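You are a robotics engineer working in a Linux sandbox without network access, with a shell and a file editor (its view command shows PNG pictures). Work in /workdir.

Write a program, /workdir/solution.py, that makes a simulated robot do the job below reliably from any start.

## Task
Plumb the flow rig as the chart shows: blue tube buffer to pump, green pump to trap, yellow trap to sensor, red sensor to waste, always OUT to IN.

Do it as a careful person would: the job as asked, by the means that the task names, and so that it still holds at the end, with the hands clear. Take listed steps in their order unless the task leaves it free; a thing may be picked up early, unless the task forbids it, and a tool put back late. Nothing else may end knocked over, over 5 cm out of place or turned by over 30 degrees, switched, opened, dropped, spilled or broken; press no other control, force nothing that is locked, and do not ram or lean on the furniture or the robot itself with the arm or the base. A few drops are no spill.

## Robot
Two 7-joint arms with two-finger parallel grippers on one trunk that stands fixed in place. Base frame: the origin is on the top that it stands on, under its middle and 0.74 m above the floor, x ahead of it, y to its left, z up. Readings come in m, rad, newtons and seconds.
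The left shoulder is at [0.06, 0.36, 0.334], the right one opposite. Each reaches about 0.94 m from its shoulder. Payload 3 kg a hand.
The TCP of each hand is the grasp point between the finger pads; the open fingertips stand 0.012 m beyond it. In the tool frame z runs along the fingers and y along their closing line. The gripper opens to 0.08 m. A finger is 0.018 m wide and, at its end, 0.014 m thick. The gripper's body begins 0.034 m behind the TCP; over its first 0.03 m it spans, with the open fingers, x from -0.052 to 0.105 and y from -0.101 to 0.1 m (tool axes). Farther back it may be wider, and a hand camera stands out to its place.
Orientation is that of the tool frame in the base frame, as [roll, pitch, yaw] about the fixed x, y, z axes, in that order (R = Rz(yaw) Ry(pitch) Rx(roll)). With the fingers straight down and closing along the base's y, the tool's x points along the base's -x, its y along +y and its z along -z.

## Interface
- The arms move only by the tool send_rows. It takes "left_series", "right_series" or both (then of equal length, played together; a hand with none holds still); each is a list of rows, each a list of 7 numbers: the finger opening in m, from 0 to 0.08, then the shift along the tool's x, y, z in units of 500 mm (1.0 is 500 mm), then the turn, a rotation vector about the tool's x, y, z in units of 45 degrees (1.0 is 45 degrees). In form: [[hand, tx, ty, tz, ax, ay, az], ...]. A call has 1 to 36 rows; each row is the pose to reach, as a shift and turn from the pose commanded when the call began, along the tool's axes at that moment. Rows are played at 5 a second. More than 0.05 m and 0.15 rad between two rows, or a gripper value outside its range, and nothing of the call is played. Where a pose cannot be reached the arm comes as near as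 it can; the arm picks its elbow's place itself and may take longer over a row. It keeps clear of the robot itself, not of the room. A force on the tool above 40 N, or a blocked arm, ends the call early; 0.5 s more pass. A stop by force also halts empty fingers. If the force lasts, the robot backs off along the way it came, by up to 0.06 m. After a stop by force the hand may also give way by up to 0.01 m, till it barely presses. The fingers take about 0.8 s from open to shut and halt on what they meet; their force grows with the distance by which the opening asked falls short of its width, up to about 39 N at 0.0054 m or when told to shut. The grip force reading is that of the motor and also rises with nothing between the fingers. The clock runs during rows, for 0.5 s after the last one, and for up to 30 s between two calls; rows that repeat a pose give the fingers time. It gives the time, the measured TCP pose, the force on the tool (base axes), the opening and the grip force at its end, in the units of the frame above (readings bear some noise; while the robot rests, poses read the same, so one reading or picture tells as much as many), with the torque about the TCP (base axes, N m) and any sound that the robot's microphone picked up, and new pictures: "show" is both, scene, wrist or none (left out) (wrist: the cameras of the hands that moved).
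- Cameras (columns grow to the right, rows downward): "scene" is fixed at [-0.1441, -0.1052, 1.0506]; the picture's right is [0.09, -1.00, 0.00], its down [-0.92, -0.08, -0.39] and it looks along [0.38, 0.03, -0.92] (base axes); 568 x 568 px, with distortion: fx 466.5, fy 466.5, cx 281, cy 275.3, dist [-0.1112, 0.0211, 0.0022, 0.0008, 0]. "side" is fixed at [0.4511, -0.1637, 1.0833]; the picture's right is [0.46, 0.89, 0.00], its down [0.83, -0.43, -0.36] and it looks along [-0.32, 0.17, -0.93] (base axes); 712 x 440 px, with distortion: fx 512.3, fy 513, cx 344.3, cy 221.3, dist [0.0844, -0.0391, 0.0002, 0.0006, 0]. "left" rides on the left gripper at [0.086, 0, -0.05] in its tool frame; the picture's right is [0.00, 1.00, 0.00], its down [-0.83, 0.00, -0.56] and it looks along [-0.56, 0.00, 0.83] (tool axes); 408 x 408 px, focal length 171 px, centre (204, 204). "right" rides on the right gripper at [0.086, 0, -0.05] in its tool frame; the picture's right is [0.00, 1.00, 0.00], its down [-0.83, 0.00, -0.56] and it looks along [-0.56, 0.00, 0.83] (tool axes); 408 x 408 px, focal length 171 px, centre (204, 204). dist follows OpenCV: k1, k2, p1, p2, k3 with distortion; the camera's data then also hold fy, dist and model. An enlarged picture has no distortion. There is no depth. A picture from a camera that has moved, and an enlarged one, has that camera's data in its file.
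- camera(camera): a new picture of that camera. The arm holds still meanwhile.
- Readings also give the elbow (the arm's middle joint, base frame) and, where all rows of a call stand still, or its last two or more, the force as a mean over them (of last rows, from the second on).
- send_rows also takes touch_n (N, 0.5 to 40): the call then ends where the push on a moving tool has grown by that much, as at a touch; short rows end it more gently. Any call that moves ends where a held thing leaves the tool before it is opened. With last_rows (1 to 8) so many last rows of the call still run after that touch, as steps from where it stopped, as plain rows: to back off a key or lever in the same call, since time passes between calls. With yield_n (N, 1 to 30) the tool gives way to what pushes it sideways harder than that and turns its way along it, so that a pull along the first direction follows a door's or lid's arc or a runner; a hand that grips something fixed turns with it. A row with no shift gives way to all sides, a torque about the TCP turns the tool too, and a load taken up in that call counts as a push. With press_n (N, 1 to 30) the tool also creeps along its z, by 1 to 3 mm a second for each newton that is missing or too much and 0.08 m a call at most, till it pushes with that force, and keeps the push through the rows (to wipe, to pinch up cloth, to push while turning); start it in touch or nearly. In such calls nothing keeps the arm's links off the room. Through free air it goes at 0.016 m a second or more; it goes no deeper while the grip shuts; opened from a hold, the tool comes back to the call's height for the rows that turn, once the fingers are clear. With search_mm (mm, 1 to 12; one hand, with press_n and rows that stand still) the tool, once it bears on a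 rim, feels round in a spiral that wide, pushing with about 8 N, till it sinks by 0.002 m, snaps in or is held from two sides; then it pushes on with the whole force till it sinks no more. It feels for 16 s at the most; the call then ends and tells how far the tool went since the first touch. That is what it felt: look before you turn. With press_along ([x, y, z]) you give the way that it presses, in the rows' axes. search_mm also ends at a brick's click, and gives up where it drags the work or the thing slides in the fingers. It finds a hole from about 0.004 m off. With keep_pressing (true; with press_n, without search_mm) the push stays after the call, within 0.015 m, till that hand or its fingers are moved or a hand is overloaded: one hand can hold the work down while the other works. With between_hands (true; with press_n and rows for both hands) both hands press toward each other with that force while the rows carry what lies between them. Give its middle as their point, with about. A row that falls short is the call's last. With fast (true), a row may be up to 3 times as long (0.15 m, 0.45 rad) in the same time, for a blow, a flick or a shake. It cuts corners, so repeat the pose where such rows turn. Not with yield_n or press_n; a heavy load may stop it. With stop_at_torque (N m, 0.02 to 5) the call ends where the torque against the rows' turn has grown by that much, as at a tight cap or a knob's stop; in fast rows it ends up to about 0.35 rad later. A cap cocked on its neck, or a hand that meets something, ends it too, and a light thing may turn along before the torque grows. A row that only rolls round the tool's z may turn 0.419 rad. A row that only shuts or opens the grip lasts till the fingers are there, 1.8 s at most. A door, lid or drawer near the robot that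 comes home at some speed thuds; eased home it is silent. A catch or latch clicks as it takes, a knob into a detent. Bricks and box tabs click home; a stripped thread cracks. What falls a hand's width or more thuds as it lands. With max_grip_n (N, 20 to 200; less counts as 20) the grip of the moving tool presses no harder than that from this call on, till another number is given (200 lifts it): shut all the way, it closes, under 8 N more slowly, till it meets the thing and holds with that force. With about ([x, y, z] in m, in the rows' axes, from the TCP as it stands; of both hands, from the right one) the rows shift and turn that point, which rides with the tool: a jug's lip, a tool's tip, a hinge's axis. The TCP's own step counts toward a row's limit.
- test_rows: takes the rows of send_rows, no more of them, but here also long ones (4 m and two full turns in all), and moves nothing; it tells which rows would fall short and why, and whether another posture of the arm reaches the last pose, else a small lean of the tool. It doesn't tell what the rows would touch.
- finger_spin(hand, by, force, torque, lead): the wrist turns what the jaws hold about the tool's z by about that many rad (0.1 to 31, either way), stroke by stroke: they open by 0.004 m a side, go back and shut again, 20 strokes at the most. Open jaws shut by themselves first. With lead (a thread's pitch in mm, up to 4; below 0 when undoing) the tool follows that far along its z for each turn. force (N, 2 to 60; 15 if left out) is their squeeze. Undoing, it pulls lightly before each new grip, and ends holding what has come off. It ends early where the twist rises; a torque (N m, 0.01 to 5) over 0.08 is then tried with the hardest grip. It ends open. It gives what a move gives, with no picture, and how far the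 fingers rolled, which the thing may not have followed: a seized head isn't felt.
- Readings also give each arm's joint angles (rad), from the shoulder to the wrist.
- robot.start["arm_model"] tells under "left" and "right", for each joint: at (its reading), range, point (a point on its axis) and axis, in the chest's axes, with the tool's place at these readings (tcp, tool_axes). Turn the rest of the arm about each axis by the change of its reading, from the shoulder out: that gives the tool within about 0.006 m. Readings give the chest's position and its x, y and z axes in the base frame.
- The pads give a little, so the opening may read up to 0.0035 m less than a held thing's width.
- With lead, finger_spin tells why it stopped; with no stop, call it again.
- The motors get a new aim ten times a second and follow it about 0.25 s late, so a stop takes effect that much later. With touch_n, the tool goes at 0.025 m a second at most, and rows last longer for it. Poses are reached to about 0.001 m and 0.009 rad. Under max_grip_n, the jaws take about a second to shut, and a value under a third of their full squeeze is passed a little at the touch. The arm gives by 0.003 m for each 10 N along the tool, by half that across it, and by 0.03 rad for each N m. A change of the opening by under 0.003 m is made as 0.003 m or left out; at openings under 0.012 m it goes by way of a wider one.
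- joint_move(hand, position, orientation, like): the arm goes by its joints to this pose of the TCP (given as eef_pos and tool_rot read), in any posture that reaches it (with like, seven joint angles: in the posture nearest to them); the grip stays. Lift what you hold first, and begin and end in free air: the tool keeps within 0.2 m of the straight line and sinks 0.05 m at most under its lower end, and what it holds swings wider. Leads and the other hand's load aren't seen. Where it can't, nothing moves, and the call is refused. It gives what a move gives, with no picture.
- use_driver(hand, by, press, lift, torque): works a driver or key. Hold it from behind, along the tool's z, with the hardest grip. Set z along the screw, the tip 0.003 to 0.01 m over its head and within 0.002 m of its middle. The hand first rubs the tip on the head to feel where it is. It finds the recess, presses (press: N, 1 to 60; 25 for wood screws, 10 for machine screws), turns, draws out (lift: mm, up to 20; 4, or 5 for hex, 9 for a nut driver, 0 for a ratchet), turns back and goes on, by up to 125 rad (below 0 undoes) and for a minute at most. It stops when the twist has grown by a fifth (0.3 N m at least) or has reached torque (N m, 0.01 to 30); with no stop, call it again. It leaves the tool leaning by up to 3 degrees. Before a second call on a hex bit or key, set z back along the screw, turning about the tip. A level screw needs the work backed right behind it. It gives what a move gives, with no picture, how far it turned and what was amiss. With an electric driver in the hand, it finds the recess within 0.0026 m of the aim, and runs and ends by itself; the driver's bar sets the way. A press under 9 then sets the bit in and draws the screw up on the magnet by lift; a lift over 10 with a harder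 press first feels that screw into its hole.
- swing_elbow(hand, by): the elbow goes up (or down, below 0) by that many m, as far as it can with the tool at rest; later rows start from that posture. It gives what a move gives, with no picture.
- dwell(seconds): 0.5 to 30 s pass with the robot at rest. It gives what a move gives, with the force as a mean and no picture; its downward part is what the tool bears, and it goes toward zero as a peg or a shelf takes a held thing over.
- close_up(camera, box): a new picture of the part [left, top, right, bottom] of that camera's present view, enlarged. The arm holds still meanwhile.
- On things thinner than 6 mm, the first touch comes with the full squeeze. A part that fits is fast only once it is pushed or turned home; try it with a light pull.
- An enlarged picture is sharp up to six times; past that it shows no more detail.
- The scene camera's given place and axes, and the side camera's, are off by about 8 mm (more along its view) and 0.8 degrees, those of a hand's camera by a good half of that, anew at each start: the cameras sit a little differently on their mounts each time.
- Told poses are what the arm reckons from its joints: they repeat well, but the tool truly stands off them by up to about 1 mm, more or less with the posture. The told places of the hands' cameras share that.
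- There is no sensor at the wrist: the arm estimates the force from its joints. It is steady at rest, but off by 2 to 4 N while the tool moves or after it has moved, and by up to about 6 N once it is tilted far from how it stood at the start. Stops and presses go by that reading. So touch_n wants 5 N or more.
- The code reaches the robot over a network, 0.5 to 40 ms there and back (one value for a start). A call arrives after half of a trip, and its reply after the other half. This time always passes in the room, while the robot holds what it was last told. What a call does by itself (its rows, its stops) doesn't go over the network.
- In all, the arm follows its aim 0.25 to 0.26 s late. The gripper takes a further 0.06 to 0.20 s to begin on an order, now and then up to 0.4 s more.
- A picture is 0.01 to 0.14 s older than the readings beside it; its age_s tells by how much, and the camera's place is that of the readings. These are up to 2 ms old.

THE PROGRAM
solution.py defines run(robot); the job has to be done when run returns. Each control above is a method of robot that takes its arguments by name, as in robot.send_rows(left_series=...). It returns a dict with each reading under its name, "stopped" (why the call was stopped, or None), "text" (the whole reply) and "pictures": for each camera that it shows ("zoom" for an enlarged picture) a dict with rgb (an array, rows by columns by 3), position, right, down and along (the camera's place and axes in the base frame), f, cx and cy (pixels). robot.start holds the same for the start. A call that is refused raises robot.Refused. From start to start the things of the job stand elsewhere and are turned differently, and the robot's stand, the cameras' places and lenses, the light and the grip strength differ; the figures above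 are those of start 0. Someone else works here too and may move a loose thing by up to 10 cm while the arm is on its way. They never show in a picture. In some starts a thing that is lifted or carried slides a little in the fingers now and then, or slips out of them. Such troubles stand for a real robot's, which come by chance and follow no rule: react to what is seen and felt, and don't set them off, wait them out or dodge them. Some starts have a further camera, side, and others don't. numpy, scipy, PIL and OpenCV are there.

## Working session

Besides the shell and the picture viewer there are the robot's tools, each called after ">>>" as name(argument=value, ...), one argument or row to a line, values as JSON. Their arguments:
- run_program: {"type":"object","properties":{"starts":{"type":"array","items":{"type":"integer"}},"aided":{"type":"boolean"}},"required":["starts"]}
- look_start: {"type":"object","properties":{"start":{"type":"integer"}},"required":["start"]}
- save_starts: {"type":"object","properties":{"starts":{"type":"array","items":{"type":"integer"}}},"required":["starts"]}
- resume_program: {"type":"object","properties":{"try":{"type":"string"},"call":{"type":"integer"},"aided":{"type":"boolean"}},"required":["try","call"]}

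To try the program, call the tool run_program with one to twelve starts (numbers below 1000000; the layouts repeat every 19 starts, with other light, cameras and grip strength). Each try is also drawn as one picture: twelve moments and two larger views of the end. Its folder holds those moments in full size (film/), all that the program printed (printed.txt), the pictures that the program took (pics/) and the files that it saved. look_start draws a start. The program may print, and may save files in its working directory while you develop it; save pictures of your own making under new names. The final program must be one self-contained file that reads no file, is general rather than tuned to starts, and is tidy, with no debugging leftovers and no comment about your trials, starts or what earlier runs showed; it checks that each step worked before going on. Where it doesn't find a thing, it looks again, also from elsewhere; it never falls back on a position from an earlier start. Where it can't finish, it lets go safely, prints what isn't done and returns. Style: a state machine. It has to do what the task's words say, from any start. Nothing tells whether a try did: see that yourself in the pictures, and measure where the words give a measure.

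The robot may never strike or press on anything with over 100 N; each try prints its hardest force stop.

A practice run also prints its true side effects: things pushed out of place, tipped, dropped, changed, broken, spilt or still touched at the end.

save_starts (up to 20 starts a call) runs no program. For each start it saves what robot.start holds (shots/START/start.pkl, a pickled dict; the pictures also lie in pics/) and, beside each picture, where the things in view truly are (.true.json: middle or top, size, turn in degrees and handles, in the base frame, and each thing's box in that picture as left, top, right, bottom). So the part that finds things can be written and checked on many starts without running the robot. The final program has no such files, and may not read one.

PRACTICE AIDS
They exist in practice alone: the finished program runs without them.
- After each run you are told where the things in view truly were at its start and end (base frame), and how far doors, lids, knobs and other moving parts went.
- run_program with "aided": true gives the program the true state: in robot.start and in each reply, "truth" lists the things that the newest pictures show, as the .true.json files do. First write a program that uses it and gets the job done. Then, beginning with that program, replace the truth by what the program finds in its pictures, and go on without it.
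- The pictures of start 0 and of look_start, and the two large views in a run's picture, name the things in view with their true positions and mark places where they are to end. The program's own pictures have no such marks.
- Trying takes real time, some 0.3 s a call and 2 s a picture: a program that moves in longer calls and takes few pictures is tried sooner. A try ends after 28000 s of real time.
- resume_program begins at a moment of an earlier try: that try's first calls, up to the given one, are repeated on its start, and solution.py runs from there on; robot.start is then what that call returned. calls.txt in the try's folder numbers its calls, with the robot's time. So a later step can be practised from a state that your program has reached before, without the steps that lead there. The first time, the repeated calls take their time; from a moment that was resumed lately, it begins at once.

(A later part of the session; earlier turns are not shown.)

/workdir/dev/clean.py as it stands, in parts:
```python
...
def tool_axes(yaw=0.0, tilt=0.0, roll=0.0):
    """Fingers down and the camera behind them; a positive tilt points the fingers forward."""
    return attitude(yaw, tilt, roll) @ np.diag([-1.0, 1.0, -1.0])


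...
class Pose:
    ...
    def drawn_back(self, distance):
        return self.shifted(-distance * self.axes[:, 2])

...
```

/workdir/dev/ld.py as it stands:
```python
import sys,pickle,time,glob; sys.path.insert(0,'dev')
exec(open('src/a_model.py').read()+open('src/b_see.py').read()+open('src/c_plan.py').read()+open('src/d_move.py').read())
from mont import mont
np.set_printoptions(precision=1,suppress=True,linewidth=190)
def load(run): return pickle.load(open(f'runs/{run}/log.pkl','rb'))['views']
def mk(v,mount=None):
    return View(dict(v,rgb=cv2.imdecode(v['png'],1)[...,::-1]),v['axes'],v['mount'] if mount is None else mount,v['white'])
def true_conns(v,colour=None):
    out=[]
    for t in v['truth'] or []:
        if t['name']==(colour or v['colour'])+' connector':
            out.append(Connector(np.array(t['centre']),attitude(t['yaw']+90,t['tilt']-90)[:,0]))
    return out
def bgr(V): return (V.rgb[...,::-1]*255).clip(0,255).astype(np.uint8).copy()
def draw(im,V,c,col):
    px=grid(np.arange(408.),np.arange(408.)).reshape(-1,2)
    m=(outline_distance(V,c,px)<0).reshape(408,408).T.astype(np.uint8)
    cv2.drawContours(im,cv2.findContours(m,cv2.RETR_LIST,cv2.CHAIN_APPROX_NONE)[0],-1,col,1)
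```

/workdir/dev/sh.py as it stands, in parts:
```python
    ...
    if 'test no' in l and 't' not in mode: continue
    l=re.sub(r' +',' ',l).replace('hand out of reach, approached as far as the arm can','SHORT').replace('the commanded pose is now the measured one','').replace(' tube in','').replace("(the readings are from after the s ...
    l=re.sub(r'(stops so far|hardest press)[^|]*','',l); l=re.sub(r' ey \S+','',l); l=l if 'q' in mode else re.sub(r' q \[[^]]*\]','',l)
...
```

```bash
cd /workdir; n=$(grep -n "doesn't come up" runs/021_start24/dev.txt | head -1 | cut -d: -f1); head -n $((n+8)) runs/021_start24/dev.txt | awk '/SEEK green/{f=1} f' | grep -v -E "view|^CHOOSE|true|conn |cpu|fit" | sed 's/  */ /g; s/ tube in//; s/hand out of reach, approached as far as the arm can/SHORT/; s/F \[[^]]*\]//; s/send //' | cut -c1-200 | awk '/test no/{c++; if(c>2) next} !/test no/{c=0} {print}'
```

```text
SEEK green PUMP OUT right
 #96 109.0 r p [0.2496 0.0202 0.2904] [0.1 0.4 0.1]  w 0.0799 q [ 1.9 -0.5 -0.8 2.5 -0.4 1. 1.4] ey -0.4197 
 #97 110.9 join r p [0.2497 0.0198 0.2896] [-0.1 0.2 -0.1]  w 0.0799 q [ 1.2 -0.3 -0.1 2.5 -0. 0.9 1.1] ey -0.3819 
 #99 112.4 r p [0.2603 0.0005 0.2402] [ 0.3 -20.1 0.4]  w 0.0799 q [ 1.2 -0.2 -0.2 2.5 0.3 1. 0.8] ey -0.343 
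 target [ 0.1544 -0.1474 0.0064]
SURVEY green TRAP IN right
 #102 113.9 r p [ 0.2606 -0.0007 0.1805] [ -0.2 -20.1 -0.2]  w 0.0799 q [ 1.2 -0. -0.2 2.5 0.4 0.9 0.7] ey -0.305 
 #105 115.5 r p [ 0.2055 -0.0801 0.1592] [ 0.1 -5.9 -0.1]  w 0.0799 q [ 1.2 -0.3 -0.1 3. 0.1 0.6 1. ] ey -0.3891 
 #108 117.4 r p [0.2062 0.0805 0.1601] [ 0.1 -5.9 -0.1]  w 0.0799 q [1.2 0.1 0. 2.5 0.2 0.6 1.1] ey -0.2629 
 test no: row 1 (row 1: joint 4 at its end (1 is at the shoulder); short by 0.016 m and 0.035 rad; another post
 test no: row 2, 3, 4 (row 2: joint 4 at its end (1 is at the shoulder); short by 0.029 m and 0.052 rad; anothe
 grip [ 0.1388 -0.1259 0.0145] [30. 13. 0.] spot -0.007 open 0.024 cost 0.67 plug side [0. 0.]
HOVER green TRAP IN right
 #124 124.2 r p [ 0.1374 -0.1086 0.0851] [27. 11. 0.8]  w 0.0241 q [ 0.2 -0.4 1.7 3. 1.5 0.2 -0.1] ey -0.3049 right SHORT: row 6 (row 6: joint 4 at its end (1 is at the shoulder); short by 0.025 m and
 SETBACK the hand doesn't get over the connector
RECOVER green TRAP IN right
 #125 125.2 r p [ 0.1372 -0.1082 0.085 ] [27. 10.9 0.8]  w 0.0241 q [ 0.2 -0.4 1.7 3. 1.5 0.2 -0.1] ey -0.3051 
 #126 125.9 r p [ 0.1382 -0.1066 0.0852] [27. 10.9 0.8]  w 0.0241 q [ 0.2 -0.4 1.7 3. 1.5 0.3 -0.1] ey -0.3059 right SHORT: row 1 (row 1: joint 4 at its end (1 is at the shoulder); short by 0.013 m an
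SEEK green TRAP IN right
 #128 128.6 r p [0.2501 0.0183 0.2917] [-0. 0.2 0.2]  w 0.0799 q [-0.1 -0.8 1.1 2.5 0.8 1.2 0.5] ey -0.2581 
 #129 131.4 join r p [0.2497 0.0198 0.2896] [-0.2 -0. 0.3]  w 0.0799 q [ 1.2 -0.3 -0.1 2.5 -0. 0.9 1.1] ey -0.3831 
 #131 132.9 r p [0.261 0.0003 0.2406] [ 0.2 -19.9 -0.1]  w 0.0799 q [ 1.2 -0.2 -0.2 2.5 0.3 1. 0.8] ey -0.3419 
 target [ 0.1544 -0.1474 0.0064]
SURVEY green TRAP IN right
 #134 134.4 r p [ 0.2596 -0.0009 0.1799] [ -0.3 -20. -0.3]  w 0.0799 q [ 1.2 -0. -0.2 2.5 0.4 0.9 0.7] ey -0.305 
 #137 136.0 r p [ 0.2071 -0.0801 0.1597] [ 0.5 -6.1 0.3]  w 0.0799 q [ 1.2 -0.3 -0.1 2.9 0.1 0.6 1. ] ey -0.391 
 #140 137.9 r p [0.206 0.0806 0.1593] [-0.2 -6.1 -0.2]  w 0.0799 q [ 1.3 0.1 -0. 2.5 0.2 0.6 1.1] ey -0.262 
 test no: row 1 (row 1: joint 4 at its end (1 is at the shoulder); short by 0.019 m and 0.035 rad; another post
 test no: row 2, 3, 4 (row 2: joint 4 at its end (1 is at the shoulder); short by 0.031 m and 0.052 rad; anothe
 grip [ 0.1358 -0.1271 0.0145] [30. 13. 0.] spot -0.011 open 0.024 cost 2.32 plug side [0. 0.]
HOVER green TRAP IN right
 test no: row 1 (row 1: joint 4 at its end (1 is at the shoulder); short by 0.029 m and 0.07 rad; another postu
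 #164 145.4 r p [ 0.1389 -0.1104 0.0767] [26.4 12.5 -0. ]  w 0.0241 q [ 2.4 0.1 -0.6 3. 1.4 -0.2 -0. ] ey -0.2579 right SHORT: row 8 (row 8: joint 4 at its end (1 is at the shoulder); short by 0.024 m
 SETBACK the hand doesn't get over the connector
RECOVER green TRAP IN right
 #165 146.3 r p [ 0.1387 -0.1102 0.0766] [26.4 12.5 -0. ]  w 0.0241 q [ 2.4 0.1 -0.6 3. 1.4 -0.2 -0. ] ey -0.2579 
 #166 148.4 r p [ 0.1536 -0.1099 0.102 ] [26.4 12.6 0.1]  w 0.0241 q [ 1.5 0.1 0.1 2.8 2.3 -0.3 -1.2] ey -0.257 
SEEK green TRAP IN right
 test no: row 1 (row 1: joint 5, 6 at its end (1 is at the shoulder); short by 0.18 m and 0.489 rad; another po
 test no: row 2 (row 2: joint 5, 6 at its end (1 is at the shoulder); short by 0.169 m and 0.454 rad; another p
 #170 149.9 r p [ 0.1898 -0.039 0.1474] [17.4 1.6 1.7]  w 0.0799 q [ 0.6 0.2 0.6 2.4 2.9 -0.6 -2. ] ey -0.2399 right SHORT: row 3 (row 3: joint 5, 6 at its end (1 is at the shoulder); short by 0.024 m
 target [ 0.1556 -0.1475 0.0064]
SURVEY green TRAP IN right
 test no: row 1 (row 1: joint 5, 6 at its end (1 is at the shoulder); short by 0.086 m and 0.489 rad; another p
 test no: row 2 (row 2: joint 5, 6 at its end (1 is at the shoulder); short by 0.102 m and 0.419 rad; another p
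 #175 150.9 r p [ 0.1916 -0.0379 0.1476] [16.9 1.3 2.1]  w 0.0799 q [ 0.6 0.2 0.7 2.4 2.9 -0.6 -2. ] ey -0.241 right SHORT: row 1 (row 1: joint 5, 6 at its end (1 is at the shoulder); short by 0.016 m
 test no: row 1 (row 1: joint 5, 6 at its end (1 is at the shoulder); short by 0.038 m and 0.262 rad; another p
 test no: row 2 (row 2: joint 5, 6 at its end (1 is at the shoulder); short by 0.061 m and 0.105 rad; another p
 #180 151.6 r p [ 0.193 -0.0463 0.1476] [14.4 0.3 2.5]  w 0.0799 q [ 0.5 0.2 0.8 2.4 2.9 -0.6 -2. ] ey -0.2488 right SHORT: row 1 (row 1: joint 5, 6 at its end (1 is at the shoulder); short by 0.008 m
 test no: row 1 (row 1: joint 5, 6 at its end (1 is at the shoulder); short by 0.116 m and 0.279 rad; another p
 test no: row 2 (row 2: joint 5, 6 at its end (1 is at the shoulder); short by 0.082 m and 0.209 rad; another p
 #185 152.4 r p [ 0.1942 -0.0349 0.1515] [12.9 0.9 3.2]  w 0.0799 q [ 0.5 0.2 0.8 2.4 2.9 -0.6 -1.9] ey -0.246 right SHORT: row 1 (row 1: joint 5, 6 at its end (1 is at the shoulder); short by 0.021 m
 grip [ 0.1393 -0.126 0.0168] [20. 7. -0.] spot -0.007 open 0.021 cost 2.96 plug side [0. 0.]
HOVER green TRAP IN right
 #189 159.4 r p [ 0.1343 -0.1275 0.0554] [20.3 6.6 0.1]  w 0.0207 q [ 1.7 0.2 -0. 2.9 2. -0.1 -0.6] ey -0.2221 
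TAKE green TRAP IN right
 #191 161.8 r ['touch_n'] p [ 0.1396 -0.1258 0.0172] [20.3 7.3 0.1]  w 0.0207 q [ 2.1 0.4 -0.4 2.8 2.3 0.1 -0.9] ey -0.177 
 #192 162.9 r p [ 0.1396 -0.1258 0.0172] [20.3 7.3 0.1]  w 0.0116 q [ 2.1 0.4 -0.4 2.8 2.3 0.1 -0.9] ey -0.177 
 #193 164.2 r p [ 0.1371 -0.1277 0.0407] [20.3 7.4 0.1]  w 0.0116 q [ 2. 0.3 -0.3 2.8 2.2 -0. -0.8] ey -0.2021 
CARRY green TRAP IN right
 test no: row 2, 3, 4, 5 (row 2: joint 5, 6 at its end (1 is at the shoulder); short by 0.059 m and 0.087 rad; 
 test no: row 3, 4, 5, 6 (row 3: joint 5, 6 at its end (1 is at the shoulder); short by 0.069 m and 0.07 rad; a
 #201 168.6 r p [0.2396 0.137 0.0557] [-1.7 13.4 8.1]  w 0.0116 q [ 1.2 0.7 0.2 1.8 2.5 -0.5 -1.2] ey -0.1021 
AIM green TRAP IN right
 test no: row 1, 2, 3 (row 1: joint 5, 6 at its end (1 is at the shoulder); short by 0.003 m and 0.087 rad; ano
 test no: row 2, 3, 4, 5 (row 2: joint 5, 6 at its end (1 is at the shoulder); short by 0.003 m and 0.122 rad; 
LAY_OUT green TRAP IN right
 #219 173.1 r p [ 0.1997 -0.0299 0.0425] [0. 7.4 0.4]  w 0.0116 q [ 1.2 0.5 0.2 2.4 2.5 -0.4 -1.2] ey -0.155 
 #220 174.8 r ['touch_n'] p [ 0.1998 -0.0303 0.0175] [0. 7.4 0.4]  w 0.0116 q [ 1.2 0.5 0.1 2.3 2.4 -0.3 -1.1] ey -0.1379 
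 #221 176.0 r p [ 0.1999 -0.0303 0.0174] [-0. 7.2 -0.1]  w 0.0224 q [ 1.2 0.5 0.2 2.3 2.4 -0.3 -1.1] ey -0.137 
 #222 177.5 r p [ 0.1973 -0.0301 0.0417] [-0. 7.2 -0.1]  w 0.0224 q [ 1.2 0.5 0.2 2.3 2.5 -0.4 -1.1] ey -0.1539 
SURVEY green TRAP IN right
 test no: row 2 (row 2: joint 5, 6 at its end (1 is at the shoulder); short by 0.085 m and 0.332 rad; another p
 test no: row 3 (row 3: joint 5, 6 at its end (1 is at the shoulder); short by 0.101 m and 0.419 rad; another p
 #226 178.6 r p [ 0.2178 -0.021 0.1089] [ 0. -1.2 0.4]  w 0.0799 q [ 0.7 0.4 0.5 2.2 2.8 -0.6 -1.7] ey -0.2059 right SHORT: row 3 (row 3: joint 5, 6 at its end (1 is at the shoulder); short by 0.022 m
 test no: row 1 (row 1: joint 5, 6 at its end (1 is at the shoulder); short by 0.06 m and 0.07 rad; another pos
 test no: row 2 (row 2: joint 5, 6 at its end (1 is at the shoulder); short by 0.061 m and 0.122 rad; another p
 #231 179.4 r p [ 0.2133 -0.0368 0.1198] [-0. -2. 1.]  w 0.0799 q [ 0.6 0.3 0.6 2.3 2.9 -0.6 -1.8] ey -0.2227 right SHORT: row 1 (row 1: joint 5, 6 at its end (1 is at the shoulder); short by 0.02 m a
 test no: row 1 (row 1: joint 5, 6 at its end (1 is at the shoulder); short by 0.12 m and 0.07 rad; another pos
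 test no: row 2 (row 2: joint 5, 6 at its end (1 is at the shoulder); short by 0.083 m and 0.209 rad; another p
 #236 180.2 r p [ 0.2129 -0.0328 0.1201] [-0. -2.5 1.2]  w 0.0799 q [ 0.6 0.4 0.6 2.3 2.9 -0.6 -1.8] ey -0.2219 right SHORT: row 1 (row 1: joint 5, 6 at its end (1 is at the shoulder); short by 0.027 
 grip [ 0.2012 -0.0288 0.0145] [-11. 13. 0.] spot -0.007 open 0.021 cost 0.0 plug side [0. 0.]
HOVER green TRAP IN right
 #240 184.4 r p [ 0.1923 -0.0264 0.0535] [-11.3 13.2 0. ]  w 0.0207 q [ 1.3 0.5 0.2 2.4 2.4 -0.5 -0.7] ey -0.147 
TAKE green TRAP IN right
 #242 187.0 r ['touch_n'] p [ 0.2008 -0.0296 0.0143] [-10.9 13.1 -0. ]  w 0.0207 q [ 1.4 0.6 0.1 2.4 2.2 -0.4 -0.6] ey -0.1231 
 #243 188.3 r p [ 0.2009 -0.0296 0.0143] [-10.9 12.7 0.2]  w 0.0116 q [ 1.4 0.6 0.1 2.4 2.2 -0.4 -0.6] ey -0.1241 
 #244 189.8 r p [ 0.1964 -0.0279 0.0378] [-10.9 12.7 0.2]  w 0.0116 q [ 1.3 0.5 0.2 2.4 2.3 -0.4 -0.7] ey -0.14 
CARRY green TRAP IN right
 test no: row 2, 3, 4, 5 (row 2: joint 5, 6 at its end (1 is at the shoulder); short by 0.066 m and 0.07 rad; a
 test no: row 3, 4, 5, 6 (row 3: joint 5, 6 at its end (1 is at the shoulder); short by 0.068 m and 0.105 rad; 
 #252 192.8 r p [0.2392 0.1366 0.0522] [-2.2 17.3 8.3]  w 0.0116 q [ 1.3 0.7 0.1 1.8 2.3 -0.5 -1. ] ey -0.096 
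AIM green TRAP IN right
LAY_OUT green TRAP IN right
 #256 197.1 r p [ 0.2047 -0.0007 0.0442] [ 0.2 -8.4 0.2]  w 0.0116 q [ 0.6 0.7 0.6 2.1 2.7 -0.5 -1.7] ey -0.1741 
 #257 198.8 r ['touch_n'] p [0.2039 0.0003 0.0199] [ 0.2 -8.4 0.2]  w 0.0116 q [ 0.6 0.7 0.6 2.1 2.6 -0.5 -1.5] ey -0.168 
 #258 199.9 r p [0.204 0.0002 0.0199] [ 0.2 -8.8 0.5]  w 0.0224 q [ 0.6 0.7 0.6 2.1 2.6 -0.5 -1.5] ey -0.1701 
 #259 201.2 r p [ 0.2079 -0.0001 0.0432] [ 0.2 -8.8 0.4]  w 0.0224 q [ 0.6 0.7 0.7 2.1 2.6 -0.6 -1.5] ey -0.1829 
SEEK green TRAP IN right
 test no: row 2 (row 2: joint 5, 6 at its end (1 is at the shoulder); short by 0.221 m and 0.157 rad; another p
 test no: row 3 (row 3: joint 5, 6 at its end (1 is at the shoulder); short by 0.196 m and 0.122 rad; another p
 #263 202.2 r p [ 0.2066 -0.0009 0.0748] [ 0.2 -8.4 0.9]  w 0.0796 q [ 0.6 0.6 0.6 2.1 2.9 -0.6 -1.8] ey -0.187 right SHORT: row 2 (row 2: joint 5, 6 at its end (1 is at the shoulder); short by 0.039 
 SETBACK the hand doesn't come up
RECOVER green TRAP IN right
 #264 203.1 r p [ 0.2066 -0.0009 0.0747] [ 0.1 -8.4 0.9]  w 0.0796 q [ 0.6 0.6 0.6 2.1 2.9 -0.6 -1.8] ey -0.1871 
 #265 203.8 r p [ 0.2096 -0.0015 0.0798] [ 0.2 -8.2 1.3]  w 0.0796 q [ 0.6 0.6 0.6 2.1 2.9 -0.6 -1.8] ey -0.1921 right SHORT: row 1 (row 1: joint 5, 6 at its end (1 is at the shoulder); short by 0.009
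SEEK green TRAP IN right
 test no: row 1 (row 1: joint 5, 6 at its end (1 is at the shoulder); short by 0.169 m and 0.209 rad; another p
 test no: row 2 (row 2: joint 5, 6 at its end (1 is at the shoulder); short by 0.164 m and 0.419 rad; another p
 #269 204.6 r p [ 0.21 -0.0038 0.0826] [-0.3 -7.9 1.8]  w 0.0796 q [ 0.6 0.5 0.6 2.2 2.9 -0.6 -1.8] ey -0.1951 right SHORT: row 1 (row 1: joint 5, 6 at its end (1 is at the shoulder); short by 0.031 m
```

```bash
cd /workdir && cat > dev/post.py <<'E'
exec(open('dev/ld.py').read())
import re
rows=[]
for f in sorted(glob.glob('runs/01[78]_*/dev.txt')+glob.glob('runs/02[1-9]_*/dev.txt')+glob.glob('runs/0[3-9]*/dev.txt')):
    st=''
    for l in open(f):
        if l[0]!=' ': st=l.split()[0] if l.split() else st
        m=re.match(r'\s+#(\d+) \S+ (\w+) ([lr]) .*? ?p \[([^]]*)\] \[([^]]*)\].* q \[([^]]*)\]',l)
        if not m: continue
        p,e,q=[np.array(m[k].split(),float) for k in (4,5,6)]; s=1 if m[3]=='l' else -1
        P=Pose(p,tool_axes(*e)); w=P.drawn_back(0.21).position
        rows.append(dict(f=f[5:-8],n=int(m[1]),st=st,k=m[2],s=s,p=p,e=e,q=q,w=w,d=np.linalg.norm(w-[0.06,0.36*s,0.334]),blocked='blocked (arm near' in l,short='out of reach' in l))
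if __name__=='__main__':
    D=np.array([(r['d'],r['q'][3]) for r in rows])
    for q4 in (2.4,2.6,2.7,2.8,2.9,3.0): print(q4,np.percentile(D[abs(D[:,1]-q4)<0.01,0]*1000,[0,10,50,90,100]))
    print('first entries into odd postures')
    for a,b in zip(rows,rows[1:]):
        if a['f']==b['f'] and a['s']==b['s'] and (abs(b['q'][4])>1.0 and abs(a['q'][4])<=1.0 or b['blocked'] and not a['blocked']):
            print(b['f'],b['n'],b['st'],'BLOCK' if b['blocked'] else '', 'p',np.round(b['p']*[1000,1000*b['s'],1000]),np.round(b['e']*[b['s'],1,b['s']]),'d',round(b['d']*1000),'wx',round(b['w'][0]*1000),'q',b['q'],'from',a['q'])
E
python3 dev/post.py; cat dev/kin.py | head -40
```

```text
2.4 [333.6 472.1 492.3 506.9 513.5]
2.6 [366.3 406.  432.3 438.8 454.7]
2.7 [270.5 366.6 402.1 414.9 421.9]
2.8 [236.9 302.6 362.8 378.2 389.7]
2.9 [240.1 294.4 327.6 344.  357.7]
3.0 [238.4 264.5 302.  327.4 328.2]
first entries into odd postures
017_start3 74 CARRY BLOCK p [217. -42.  76.] [-16.  27.  -6.] d 369 wx 132 q [ 2.2  0.5 -0.8  2.8  0.5 -0.2  0.8] from [ 2.   0.5 -0.5  2.9  0.4 -0.4  0.8]
017_start3 81 LAY_OUT BLOCK p [213. -30.  16.] [-0. 26.  0.] d 416 wx 120 q [ 2.3  0.7 -0.8  2.6  0.2  0.   1.4] from [ 2.3  0.7 -0.8  2.6  0.2  0.   1.4]
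017_start3 336 HOVER  p [190.   1.  54.] [-20.  13.   0.] d 363 wx 145 q [ 1.5  0.2 -0.4  2.7 -1.1  0.1  1.9] from [1.2 0.1 0.1 2.4 0.2 0.6 1.1]
017_start3 388 TAKE BLOCK p [ 161. -101.   32.] [-43.  13.  -0.] d 444 wx 127 q [ 1.7  0.5 -0.3  2.6 -0.1 -0.   0.8] from [ 1.8  0.4 -0.4  2.6 -0.1  0.   0.8]
017_start3 407 TAKE BLOCK p [140. -76.  57.] [-50.  13.  -0.] d 410 wx 111 q [ 1.8  0.3 -0.4  2.7 -0.1 -0.   0.6] from [ 1.8  0.3 -0.4  2.7 -0.1 -0.   0.6]
017_start3 532 TAKE  p [113.  14.  24.] [ 20. -15.   0.] d 361 wx 164 q [1.3 0.3 0.2 2.7 1.2 0.2 0.6] from [1.3 0.1 0.2 2.8 1.  0.3 0.8]
018_start19 427 RESEAT  p [249. 136.  82.] [ 0. 26.  0.] d 252 wx 158 q [-0.3 -0.7  2.   2.9  1.8  0.2 -0. ] from [ 1.2 -0.3 -0.3  2.9 -0.   0.5  1. ]
018_start20 82 HOVER  p [167. -45.  52.] [ 62. -28.  -0.] d 366 wx 213 q [1.2 0.3 0.1 2.6 1.8 0.3 0.6] from [1.2 0.1 0.  2.5 0.2 0.6 1.1]
018_start20 175 PRESS  p [258. 139.  79.] [-0. 13.  0.] d 274 wx 213 q [ 2.4  0.2 -1.1  3.   1.2  0.   0.1] from [ 1.4  0.2 -0.2  3.   0.9 -0.2  0.3]
018_start20 330 CARRY  p [240.  85.  56.] [ 0. 15. -0.] d 311 wx 185 q [ 2.   0.3 -1.1  2.9 -1.1 -0.1  2. ] from [ 1.6  0.5 -0.2  2.3 -0.4  0.2  1.3]
018_start20 401 HOVER  p [153.  29.  54.] [-31.  13.  -0.] d 320 wx 112 q [ 2.   0.3 -0.9  2.8 -1.4 -0.1  2.1] from [1.2 0.1 0.  2.5 0.2 0.6 1.1]
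018_start21 153 CARRY  p [240. 137.  53.] [-2. 15.  8.] d 292 wx 186 q [ 1.6  0.1 -0.8  2.9 -1.3  0.2  2.1] from [ 1.6  0.5 -0.2  2.3 -0.4  0.4  1.8]
018_start21 430 HOVER  p [120.  34.  54.] [ 82. -15.   0.] d 292 wx 129 q [ 1.7  0.2 -0.1  2.7  2.1  0.1  0.9] from [ 1.5  0.1 -0.2  2.5  0.2  0.6  1.1]
018_start21 502 RESEAT  p [248. 139.  82.] [ 0. 26.  0.] d 250 wx 156 q [-0.4 -0.6  2.1  2.9  1.9  0.1 -0.1] from [ 1.5 -0.3 -0.6  2.9 -0.2  0.5  1.1]
018_start23 87 LAY_OUT  p [212.  30.  47.] [ 0. 12. -0.] d 357 wx 169 q [-0.8 -0.5  2.3  2.7  1.1  0.2  0.5] from [-0.9 -0.4  2.6  3.   0.5 -0.3  1. ]
018_start23 276 CARRY  p [241. 138.  56.] [-2. 15.  8.] d 292 wx 188 q [ 1.5  0.1 -0.7  2.9 -1.3  0.2  2.1] from [ 1.6  0.5 -0.2  2.3 -0.4  0.4  1.8]
018_start23 303 HOVER  p [172.  -8.  55.] [-34.  18.  -0.] d 347 wx 119 q [ 2.2  0.5 -1.1  2.7 -1.4 -0.2  2.1] from [1.2 0.1 0.  2.4 0.2 0.6 1.1]
018_start23 576 HOVER BLOCK p [165. -57.  76.] [-32.  12.  -3.] d 395 wx 135 q [-1.2 -0.3  2.6  2.7  0.3  0.   0.6] from [-0.9 -0.6  2.2  2.   0.7  0.9  0.8]
018_start23 841 HOVER  p [ 38. -99.  57.] [-110.   22.   -0.] d 394 wx 65 q [ 0.6  0.6  0.7  2.4 -1.9  0.1  1.2] from [ 0.5  0.5  0.9  2.1 -0.4  0.8  1.6]
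018_start23 936 CARRY  p [237.  85.  56.] [-0. 13.  0.] d 315 wx 189 q [ 1.8  0.2 -0.9  2.9 -1.1 -0.   2. ] from [ 1.4  0.5 -0.1  2.3 -0.3  0.4  1.8]
018_start23 945 AIM  p [252.  86.  58.] [-0. 25.  0.] d 306 wx 163 q [ 2.3  0.6 -0.7  2.7  1.8 -0.1 -0.1] from [ 0.9  0.2  0.   2.9 -0.3  0.1  1.2]
021_start24 124 HOVER  p [137. 109.  85.] [-27.  11.  -1.] d 238 wx 103 q [ 0.2 -0.4  1.7  3.   1.5  0.2 -0.1] from [1.2 0.1 0.  2.5 0.2 0.6 1.1]
021_start24 164 HOVER  p [139. 110.  77.] [-26.  12.   0.] d 238 wx 98 q [ 2.4  0.1 -0.6  3.   1.4 -0.2 -0. ] from [ 1.3  0.1 -0.   2.5  0.2  0.6  1.1]
021_start25 193 AIM  p [248. 137.  55.] [-0. 34. -0.] d 255 wx 130 q [ 2.8  0.9 -0.9  2.8  2.1  0.2 -0.1] from [ 2.6  0.6 -1.3  3.  -0.4  0.1  1.7]
021_start25 247 CARRY BLOCK p [188. -69.  77.] [-51.  22.  -1.] d 380 wx 140 q [ 1.8  0.3 -0.4  2.7  0.3 -0.2  0.3] from [ 1.6  0.5 -0.3  2.7  0.1 -0.4  0.3]
021_start25 254 LAY_OUT BLOCK p [197. -46.  21.] [ 0. 22. -1.] d 425 wx 117 q [ 2.2  0.6 -0.7  2.6  0.   0.   1.5] from [ 2.2  0.6 -0.7  2.6  0.   0.   1.5]
021_start25 274 HOVER  p [188. -33.  54.] [-28.  22.   0.] d 371 wx 120 q [ 2.2  0.5 -1.   2.6 -1.2 -0.2  2. ] from [1.2 0.2 0.  2.3 0.2 0.7 1.1]
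021_start25 314 CARRY  p [240.  87.  54.] [-0. 15. -0.] d 310 wx 187 q [ 2.   0.3 -1.1  2.9 -1.1 -0.1  2. ] from [ 1.6  0.5 -0.2  2.4 -0.4  0.2  1.2]
021_start25 583 HOVER  p [144.   8.  58.] [-58.  13.   0.] d 325 wx 118 q [ 2.1  0.4 -0.9  2.8 -1.2 -0.3  1.5] from [1.2 0.1 0.  2.5 0.2 0.6 1.1]
021_start26 128 PRESS  p [253. 137.  77.] [-1. 26.  1.] d 256 wx 163 q [ 1.9  0.3 -0.4  3.   1.2 -0.4  0.3] from [ 1.7  0.4 -0.3  3.   0.9 -0.4  0.5]
021_start26 379 HOVER  p [108.  85.  54.] [  6. -15.  -0.] d 298 wx 162 q [1.3 0.1 0.2 2.9 1.1 0.3 0.5] from [1.2 0.1 0.1 2.5 0.2 0.6 1.1]
021_start26 434 HOVER  p [128. -30.  53.] [ 54. -15.   0.] d 369 wx 160 q [ 1.6  0.3 -0.1  2.6  1.4  0.2  1.1] from [ 1.5  0.1 -0.3  2.5  0.2  0.6  1.1]
021_start26 503 RESEAT  p [248. 139.  82.] [ 0. 26. -0.] d 249 wx 156 q [-0.4 -0.6  2.1  2.9  1.9  0.1 -0.1] from [ 1.5 -0.3 -0.5  2.9 -0.2  0.5  1.1]
021_start27 319 CARRY  p [239. 137.  54.] [-2. 15.  8.] d 291 wx 185 q [ 1.8  0.1 -0.9  2.9 -1.2  0.2  2.1] from [ 1.6  0.5 -0.2  2.4 -0.5  0.3  1.7]
021_start27 583 HOVER  p [173.  34.  51.] [ 24. -28.   0.] d 365 wx 264 q [ 1.7  0.2 -0.5  2.7  1.3  0.6  0.4] from [ 1.8  0.1 -0.5  2.5  0.2  0.6  1.1]
021_start27 745 AIM  p [236.  85.  47.] [-0. 35. -0.] d 302 wx 115 q [ 2.3  0.6 -0.6  2.9  1.1 -0.3  0.7] from [ 1.9  0.2 -0.9  2.9 -0.4  0.1  1.4]
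021_start27 747 PRESS  p [239.  82.  43.] [ 1. 36. -1.] d 309 wx 115 q [ 2.3  0.7 -0.6  2.8  1.1 -0.3  0.7] from [ 2.2  0.6 -0.5  2.8  1.  -0.4  0.7]
021_start27 836 TAKE  p [ 106. -203.   15.] [ 36. -28.  -0.] d 537 wx 185 q [1.3 0.6 0.2 2.1 1.1 0.3 1. ] from [1.2 0.5 0.2 2.2 1.  0.4 1.1]
021_start28 153 PRESS  p [257. 138.  78.] [-0. 12.  0.] d 273 wx 212 q [ 2.4  0.2 -1.1  3.   1.1 -0.   0.2] from [ 1.4  0.2 -0.2  3.   0.9 -0.2  0.3]
021_start28 173 HOVER  p [169. -25.  54.] [-38.  22.   0.] d 351 wx 107 q [ 2.4  0.7 -1.2  2.7 -1.2 -0.4  2. ] from [ 1.3  0.2 -0.   2.3  0.2  0.7  1.1]
021_start28 218 HOVER  p [ 52. 123.  51.] [  6. -28.  -0.] d 263 wx 150 q [-0.  -0.6  1.7  3.   1.7  1.   0.2] from [ 1.3  0.1 -0.   2.5  0.2  0.6  1.1]
021_start28 363 HOVER  p [114. 123.  62.] [ -3. -15.  -0.] d 271 wx 168 q [ 0.1 -0.1  1.4  3.   1.1  0.4  0.3] from [ 1.3  0.1 -0.   2.5  0.2  0.6  1.1]
021_start28 391 HOVER  p [192. -58.  54.] [-17.  22.  -0.] d 408 wx 118 q [ 1.9  0.4 -0.7  2.6 -1.1  0.1  2.1] from [1.2 0.2 0.  2.4 0.2 0.7 1.1]
021_start28 413 HOVER  p [190. -43.  54.] [-25.  18.  -0.] d 390 wx 131 q [ 1.7  0.3 -0.5  2.6 -1.2  0.1  2. ] from [1.2 0.2 0.  2.4 0.2 0.7 1.1]
021_start28 658 HOVER  p [168.  34.  85.] [-44.  13.   0.] d 306 wx 134 q [ 1.2  0.1 -0.1  2.8 -1.4  0.1  1.6] from [1.2 0.1 0.  2.5 0.2 0.6 1.1]
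021_start28 686 HOVER  p [194.  47.  64.] [-6. 12.  0.] d 327 wx 149 q [ 1.5  0.1 -0.5  2.8 -1.1  0.1  2.1] from [0.7 0.1 0.5 2.5 0.1 0.6 1.1]
021_start28 855 HOVER  p [167.  42.  93.] [-26.  17.  -1.] d 295 wx 114 q [ 1.1  0.  -0.   2.9 -1.5  0.2  2.1] from [1.2 0.1 0.  2.5 0.2 0.6 1.1]
021_start28 888 CARRY  p [173.  46.  75.] [-26.  19.  -0.] d 294 wx 111 q [-1.  -0.2  2.7  2.9  1.1 -0.2  0.1] from [-1.1 -0.4  2.6  3.   0.3 -0.5  0.8]
021_start28 891 AIM BLOCK p [191. -33.  76.] [-18.  21.  -0.] d 379 wx 120 q [-0.7 -0.4  2.2  2.8  0.3 -0.   0.9] from [-1.  -0.2  2.7  2.9  1.1 -0.2  0.1]
021_start28 994 RESEAT  p [248. 139.  82.] [ 0. 26. -0.] d 250 wx 156 q [-0.3 -0.7  2.   2.9  1.8  0.2 -0. ] from [ 1.1 -0.3 -0.1  2.9  0.1  0.5  0.9]
021_start29 143 PRESS  p [251. 138.  76.] [-0. 29.  0.] d 251 wx 150 q [ 1.8  0.3 -0.3  3.   1.1 -0.4  0.4] from [ 1.7  0.4 -0.3  3.   0.9 -0.5  0.6]
021_start29 183 HOVER  p [192. -36.  53.] [-21.  18.   0.] d 389 wx 131 q [ 1.8  0.3 -0.6  2.6 -1.1  0.1  2. ] from [1.3 0.2 0.  2.3 0.2 0.7 1.1]
import numpy as np,pickle
from scipy.spatial.transform import Rotation as Rot
np.set_printoptions(precision=3,suppress=True,linewidth=170)
S=pickle.load(open('/workdir/shots/0/start.pkl','rb'))
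def fk(h,q,full=False):
    m=S['arm_model'][h]; R=np.eye(3); t=np.array([0,0,0.334]); pts=[];axs=[]
    for a,p,d in zip(m['axis'],m['point'],np.array(q)-m['at']):
        a=np.array(a);p=np.array(p); pts.append(R@p+t); axs.append(R@a)
        Q=Rot.from_rotvec(a*d).as_matrix(); t=t+R@(p-Q@p); R=R@Q
    p=R@np.array(m['tcp'])+t; Rt=R@np.array(m['tool_axes']).T
    return (p,Rt,np.array(pts),np.array(axs)) if full else (p,Rt)
if __name__=='__main__':
    for run in ('006','007'):
        L=pickle.load(open(f'runs/{run}_start0/log.pkl','rb')); prev=None
        for p in L:
            if p['cam'] in('left','right'):
                h=p['cam']; q=p['last'][h+'_joint angles']
                if q==prev: continue
                prev=q
                P,R,pts,ax=fk(h,q,True)
                print(h,p['poses'][h][0],np.array(q),'elbow',np.array(p['last'][h+'_elbow']),'wrist',pts[5],(P-p['poses'][h][0])*1000)
```

```bash
cd /workdir && cat > dev/sum.py <<'E'
import sys,re
import numpy as np
run=sys.argv[1]; a=int(sys.argv[2]) if len(sys.argv)>2 else 0; b=int(sys.argv[3]) if len(sys.argv)>3 else 1e9
n=0; st=''; line=''; out=[]; view=0; first=True
def nums(s): return [float(x) for x in re.findall(r'-?\d+\.?\d*',s)]
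for l in open(f'runs/{run}/dev.txt'):
    m=re.match(r'\s+#(\d+)',l)
    if m: n=int(m[1])
    if not a<=n<=b: continue
    if l[0]!=' ':
        w=l.split(); st=w[0] if w else st
        if st=='SURVEY': line+=f"\n#{n} {w[1][0]}:{w[4][:4]}{w[5][0]} {w[6][0]}"; first=True
        elif st in('INSPECT','RESEAT','RECOVER','FINISH'): line+=f' [{st}]'
        elif st=='PRESS': line+=' P'
        elif st=='LAY_OUT': line+=' L'
    elif m and ' view ' in l:
        view=int(l.split()[-1])
        if st=='SURVEY' and first: line+=f' v{view}'; first=False
        if st=='AIM': line+=f' aim{view}'
    elif l.startswith('  conn'): v=nums(l); line+=f" c({v[0]*1000:.0f},{v[1]*1000:.0f},{v[2]*1000:.0f} h{v[3]:.0f} p{v[4]:.0f} q{v[5]*100:.0f})"
    elif l.startswith('  grip'): v=nums(l); line+=f" G(y{v[3]:.0f} t{v[4]:.0f} s{v[6]*1000:.0f} ${v[8]:.1f}{' plug' if 'plug' in l else ''}{' side%.0f,%.0f'%tuple(v[9:11]) if any(v[9:11]) else ''})"
    elif l.startswith('  SETBACK'): line+=' !'+re.sub(r'stopped in row \d+ \(\w+ hand\): ','',l[10:].strip())[:32]
    elif l.startswith('      held'): line+=' None' if 'held None' in l else ''
    elif l.startswith('      fit') and st=='HOVER': v=nums(l); line+='' if v[-1]>0.6 and np.hypot(*v[:2])<3 else f' moved{v[:2]}q{v[-1]}'
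    elif m:
        if st=='TAKE' and 'touch_n' in l and 'stopped' in l: line+=' touch'
        if st=='TAKE' and 'touch_n' in prev: line+=f" w{float(re.search(r' w (\S+)',l)[1])*1000:.1f}"
        if st=='LAY_OUT' and 'touch_n' in l: v=nums(l.split(' p ')[1]); line+=f"({v[0]*1000:.0f},{v[1]*1000:.0f},{v[2]*1000:.0f} y{v[3]:.0f} t{v[4]:.0f})"
        h=re.search(r'heard: ([^|]*)',l)
        if h: line+=f" <{h[1].strip()}@{n}>"
    if m: prev=l
print(line)
E
python3 dev/sum.py 021_start27; python3 dev/sum.py 021_start28
```

```text
#40 b:BUFFO r v11 c(263,-3,6 h-15 p0 q93) c(250,-51,6 h-15 p0 q92) G(y-5 t30 s-11 $0.9 plug) w11.5 aim15 L(210,16,28 y-0 t28)
#71 b:BUFFO r v17 c(221,17,6 h-14 p0 q91) c(220,-3,6 h0 p0 q91) G(y-14 t13 s-33 $4.2) w2.2 L(186,-15,18 y0 t13)
#99 b:BUFFO r v22 c(218,8,6 h21 p0 q93) c(221,-14,7 h-7 p-5 q92) G(y10 t-28 s-45 $5.3 side-8,-1) w3.3 L(176,30,20 y0 t-28)
#124 b:BUFFO r v27 c(218,40,6 h18 p0 q84) c(218,19,8 h-14 p-6 q83) G(y11 t-28 s-93 $5.5) w1.5
#147 b:BUFFO r v32 c(218,19,8 h-14 p-6 q84) c(218,40,6 h18 p0 q83) G(y9 t-28 s-141 $6.0)
#172 b:BUFFO r v37 c(218,39,6 h18 p0 q83) c(218,19,8 h-15 p-6 q83) G(y12 t-28 s-129 $5.9) w2.2 L(95,165,46 y-0 t-38)
#209 b:BUFFO r v42 c(188,89,14 h-25 p4 q92) c(199,110,17 h-44 p9 q87) G(y-46 t13 s-33 $4.4) w2.6 L(187,180,16 y0 t13)
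#234 b:BUFFO r v47 c(221,178,6 h-9 p0 q94) c(188,88,13 h-27 p1 q93) G(y-9 t26 s-7 $0.1 plug) w11.8 aim51 P <snap@256>
#264 b:PUMPI r v53 c(188,89,14 h-27 p0 q92) G(y-17 t18 s-11 $0.5 plug) w11.5 aim57 P <snap@286>
#298 g:TRAPI l v59 c(149,-186,6 h-11 p0 q93) c(159,-137,6 h-11 p0 q92) G(y-11 t13 s-7 $0.2 plug) w11.8 aim63 P <snap@327>
#335 g:PUMPO l v65 c(161,-74,6 h-72 p0 q92) G(y-52 t18 s-7 $0.9 plug) w11.8 aim69 P <snap@357>
#369 y:SENSI r v71 c(104,180,6 h-14 p0 q91) c(86,131,6 h-14 p0 q91) G(y-14 t-28 s-7 $1.9) w11.5 L(196,74,19 y0 t-18)
#394 y:SENSI r v75 c(202,87,9 h14 p-12 q93) c(136,191,8 h42 p5 q92) G(y24 t7 s-11 $2.2 plug) w11.5 aim79 P <snap@416>
#424 y:TRAPO r v81 c(122,152,6 h74 p0 q93) G(y64 t-0 s-16 $5.7) w11.8 L(214,75,18 y0 t-0)
#446 y:TRAPO r v85 c(217,96,9 h42 p-14 q90) G(y44 t13 s-69 $4.9) w3.0 L(162,60,16 y-0 t13)
#471 y:TRAPO r v90 c(208,90,11 h42 p-14 q91) G(y32 t7 s-16 $3.0 side7,4) w11.8 L(187,75,22 y0 t21)
#499 y:TRAPO r v95 c(199,84,13 h37 p-8 q93) G(y27 t7 s-7 $0.6 plug) w11.8 aim99 P <snap@521>
#526 r:WASTI r v101 c(226,124,6 h55 p0 q77) c(215,135,6 h35 p0 q74) G(y34 t13 s-105 $6.3 side10,-15) w2.6 L <pop@548>(130,-60,42 y-0 t3) [INSPECT]
#568 g:PUMPO r v110 c(256,-87,7 h-29 p-4 q84) G(y-23 t-28 s-117 $11.1 side2,6) touch w1.5
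#591 g:PUMPO r v115 c(255,-86,7 h-29 p-4 q84) G(y1 t30 s-11 $7.9 plug) w11.5 <pop@609> aim119 L(234,-26,28 y0 t36) [INSPECT]
#632 g:PUMPO r v125 c(245,-22,6 h-12 p0 q82) G(y-14 t13 s-45 $5.2 side-2,25) w3.0 L(160,15,20 y0 t13)
#660 g:PUMPO r v130 c(209,13,7 h-7 p-5 q93) G(y-7 t22 s-11 $0.2 plug) w11.5 aim134 P <snap@682>
#690 y:SENSI r v136 c(219,-56,7 h-34 p-3 q89) G(y-26 t-0 s-69 $5.6 side-10,-22) w2.2 L(124,15,32 y0 t-10)
#718 y:SENSI r v141 c(190,-15,8 h-33 p-6 q86) G(y-33 t13 s-7 $0.8 plug side-4,24) w11.1 aim145 P aim146 P !the connector slipped out [RECOVER] <pop, pop@752>
#756 y:SENSI r v148 c(246,46,16 h13 p29 q74) G(y10 t13 s-33 $7.3 side-21,-22) touch w0.0 [INSPECT] <pop@775> [INSPECT]
#791 b:PUMPI r v158 c(203,-8,8 h-68 p-5 q90) G(y-38 t22 s5 $4.0) w11.8 L(209,165,28 y0 t28)
#819 b:PUMPI r v163 c(206,156,11 h-4 p-12 q92) G(y-36 t-28 s-117 $5.6) w2.2 L(121,149,44 y-15 t-38)
#848 b:PUMPI r v168 c(236,129,9 h-1 p-17 q90) G(y-1 t7 s-7 $0.4 plug) w11.5 aim172 P <snap@870>
#878 g:PUMPO r v174 c(268,102,6 h-49 p0 q84) c(150,148,10 h27 p-19 q83) G(y-0 t13 s-57 $5.0) w3.0 L

#40 b:BUFFO r v11 c(195,-21,6 h33 p0 q92) c(222,-63,6 h33 p0 q91) G(y33 t26 s-7 $0.1 plug) w11.8 aim15 P <snap@62>
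#67 b:PUMPI r v17 c(213,-14,6 h-55 p0 q89) G(y-35 t18 s-7 $0.5 plug) w11.5 aim21 P <snap@89>
#101 g:TRAPI l v23 c(186,-194,6 h-9 p0 q92) c(177,-244,6 h-10 p0 q92) G(y11 t13 s-7 $0.5 plug) w11.8 aim27 P <snap@151>
#161 g:PUMPO l v29 c(186,-44,6 h-58 p0 q92) G(y-38 t22 s-11 $0.7 plug) w11.8 aim33 P <snap@183>
#191 y:SENSI l v35 c(126,165,7 h-4 p-3 q88) c(126,120,6 h-1 p0 q84) G(y6 t-28 s-93 $5.5) w2.4 L(44,122,29 y6 t-28)
#351 y:SENSI l v40 c(126,168,7 h-4 p-4 q87) c(135,120,9 h-8 p-14 q85) G(y-3 t-15 s-33 $4.3) w2.9 L(172,-60,16 y0 t-15)
#379 y:SENSI l v45 c(208,-43,8 h-27 p-7 q92) G(y-17 t22 s5 $3.7 side-5,-17) touch w35.5
#401 y:SENSI l v50 c(208,-40,6 h-35 p0 q91) G(y-25 t18 s-11 $1.3 plug side2,-14) touch w35.3
#427 y:SENSI r v55 c(156,162,7 h48 p-4 q76) G(y48 t7 s5 $3.5 side7,-28) w11.8 L(209,166,17 y-0 t10)
#449 y:SENSI r v59 c(208,167,7 h20 p-3 q94) G(y20 t13 s-7 $0.0 plug) w11.8 aim63 P <snap@471>
#479 y:TRAPO r v65 c(213,-89,6 h-48 p0 q86) G(y-28 t26 s-11 $1.4 plug side-13,-7) w11.8 aim69 P !the connector slipped out [RECOVER]
#510 y:TRAPO r v71 c(265,78,10 h14 p-20 q89) G(y4 t22 s-16 $3.8) w11.5 L(212,61,28 y-0 t32) <thud@534>
#538 y:TRAPO r v76 c(194,121,10 h69 p-24 q89) G(y48 t-0 s-33 $5.7 side-13,12) w0.0
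#558 y:TRAPO r v81 c(225,108,11 h51 p-33 q75) G(y21 t-0 s-11 $5.3 plug side-33,19) moved[4.0, 0.5]q0.83
#574 y:TRAPO r v86 c(226,108,11 h58 p-26 q68) G(y41 t-15 s-123 $5.8) w2.6 L(118,-86,18 y45 t-15)
#599 y:TRAPO r v91 c(169,39,42 h68 p-7 q91) G(y68 t-0 s-16 $6.2 side-6,2) w11.5 L(188,-44,20 y0 t8)
#621 y:TRAPO r v95 c(231,-33,29 h-19 p-11 q81) G(y14 t-15 s-69 $4.8) w2.6 L(150,-45,16 y-0 t-15) <thud@645>
#646 y:TRAPO r v100 c(227,-7,37 h16 p-10 q86) G(y44 t13 s-57 $4.7) w2.6 L(150,-15,27 y0 t3)
#674 y:TRAPO r v105 c(259,-19,9 h-7 p-12 q82) G(y6 t13 s-45 $7.2 side-13,-32) w0.0
#697 y:TRAPO r v110 c(251,-51,10 h-35 p-19 q77) G(y6 t13 s-81 $5.8) w2.6 L(126,-44,32 y-0 t3)
#725 y:TRAPO r v115 c(238,-36,9 h-15 p-15 q79) G(y12 t13 s-69 $4.8) w2.9 L(123,-46,30 y-0 t3)
#750 y:TRAPO r v120 c(236,-22,9 h-5 p-15 q76) G(y23 t13 s-57 $4.6) w2.4 L(172,61,26 y-0 t13)
#775 y:TRAPO r v125
#790 y:TRAPO r v129 c(262,-145,8 h159 p7 q68) c(248,-136,8 h154 p7 q67) G(y-6 t22 s5 $6.4 side8,-1) moved[4.1, -1.3]q0.0
#809 y:TRAPO r v134 c(222,-59,9 h32 p-16 q85) G(y32 t18 s-11 $0.9 plug) w11.5 aim138 P <snap@831>
#843 r:WASTI l v140 c(180,53,6 h-32 p0 q89) c(203,81,6 h-38 p0 q87) G(y-32 t22 s-11 $1.1 plug) !the hand doesn't get over the co [RECOVER]
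#860 r:WASTI l v144 c(180,53,6 h-32 p0 q89) c(203,81,6 h-38 p0 q88) G(y-32 t22 s-11 $3.1 plug) w11.5 aim148 !the arm was blocked (arm near th [RECOVER] L(209,-120,17 y-0 t22)
#904 r:WASTI l v150 c(225,-119,6 h-17 p0 q93) G(y-7 t26 s-7 $0.3 plug) w11.5 aim154 P <snap@926>
#931 r:SENSO l v156 c(200,-20,6 h59 p0 q85) G(y29 t13 s-16 $4.5 side8,-30) touch w12.0 L(188,-105,18 y0 t13)
#956 r:SENSO l v160 c(207,-94,6 h41 p0 q91) G(y41 t18 s-7 $0.2 plug) w12.0 aim164 P <snap@978> [INSPECT] [RESEAT]
```

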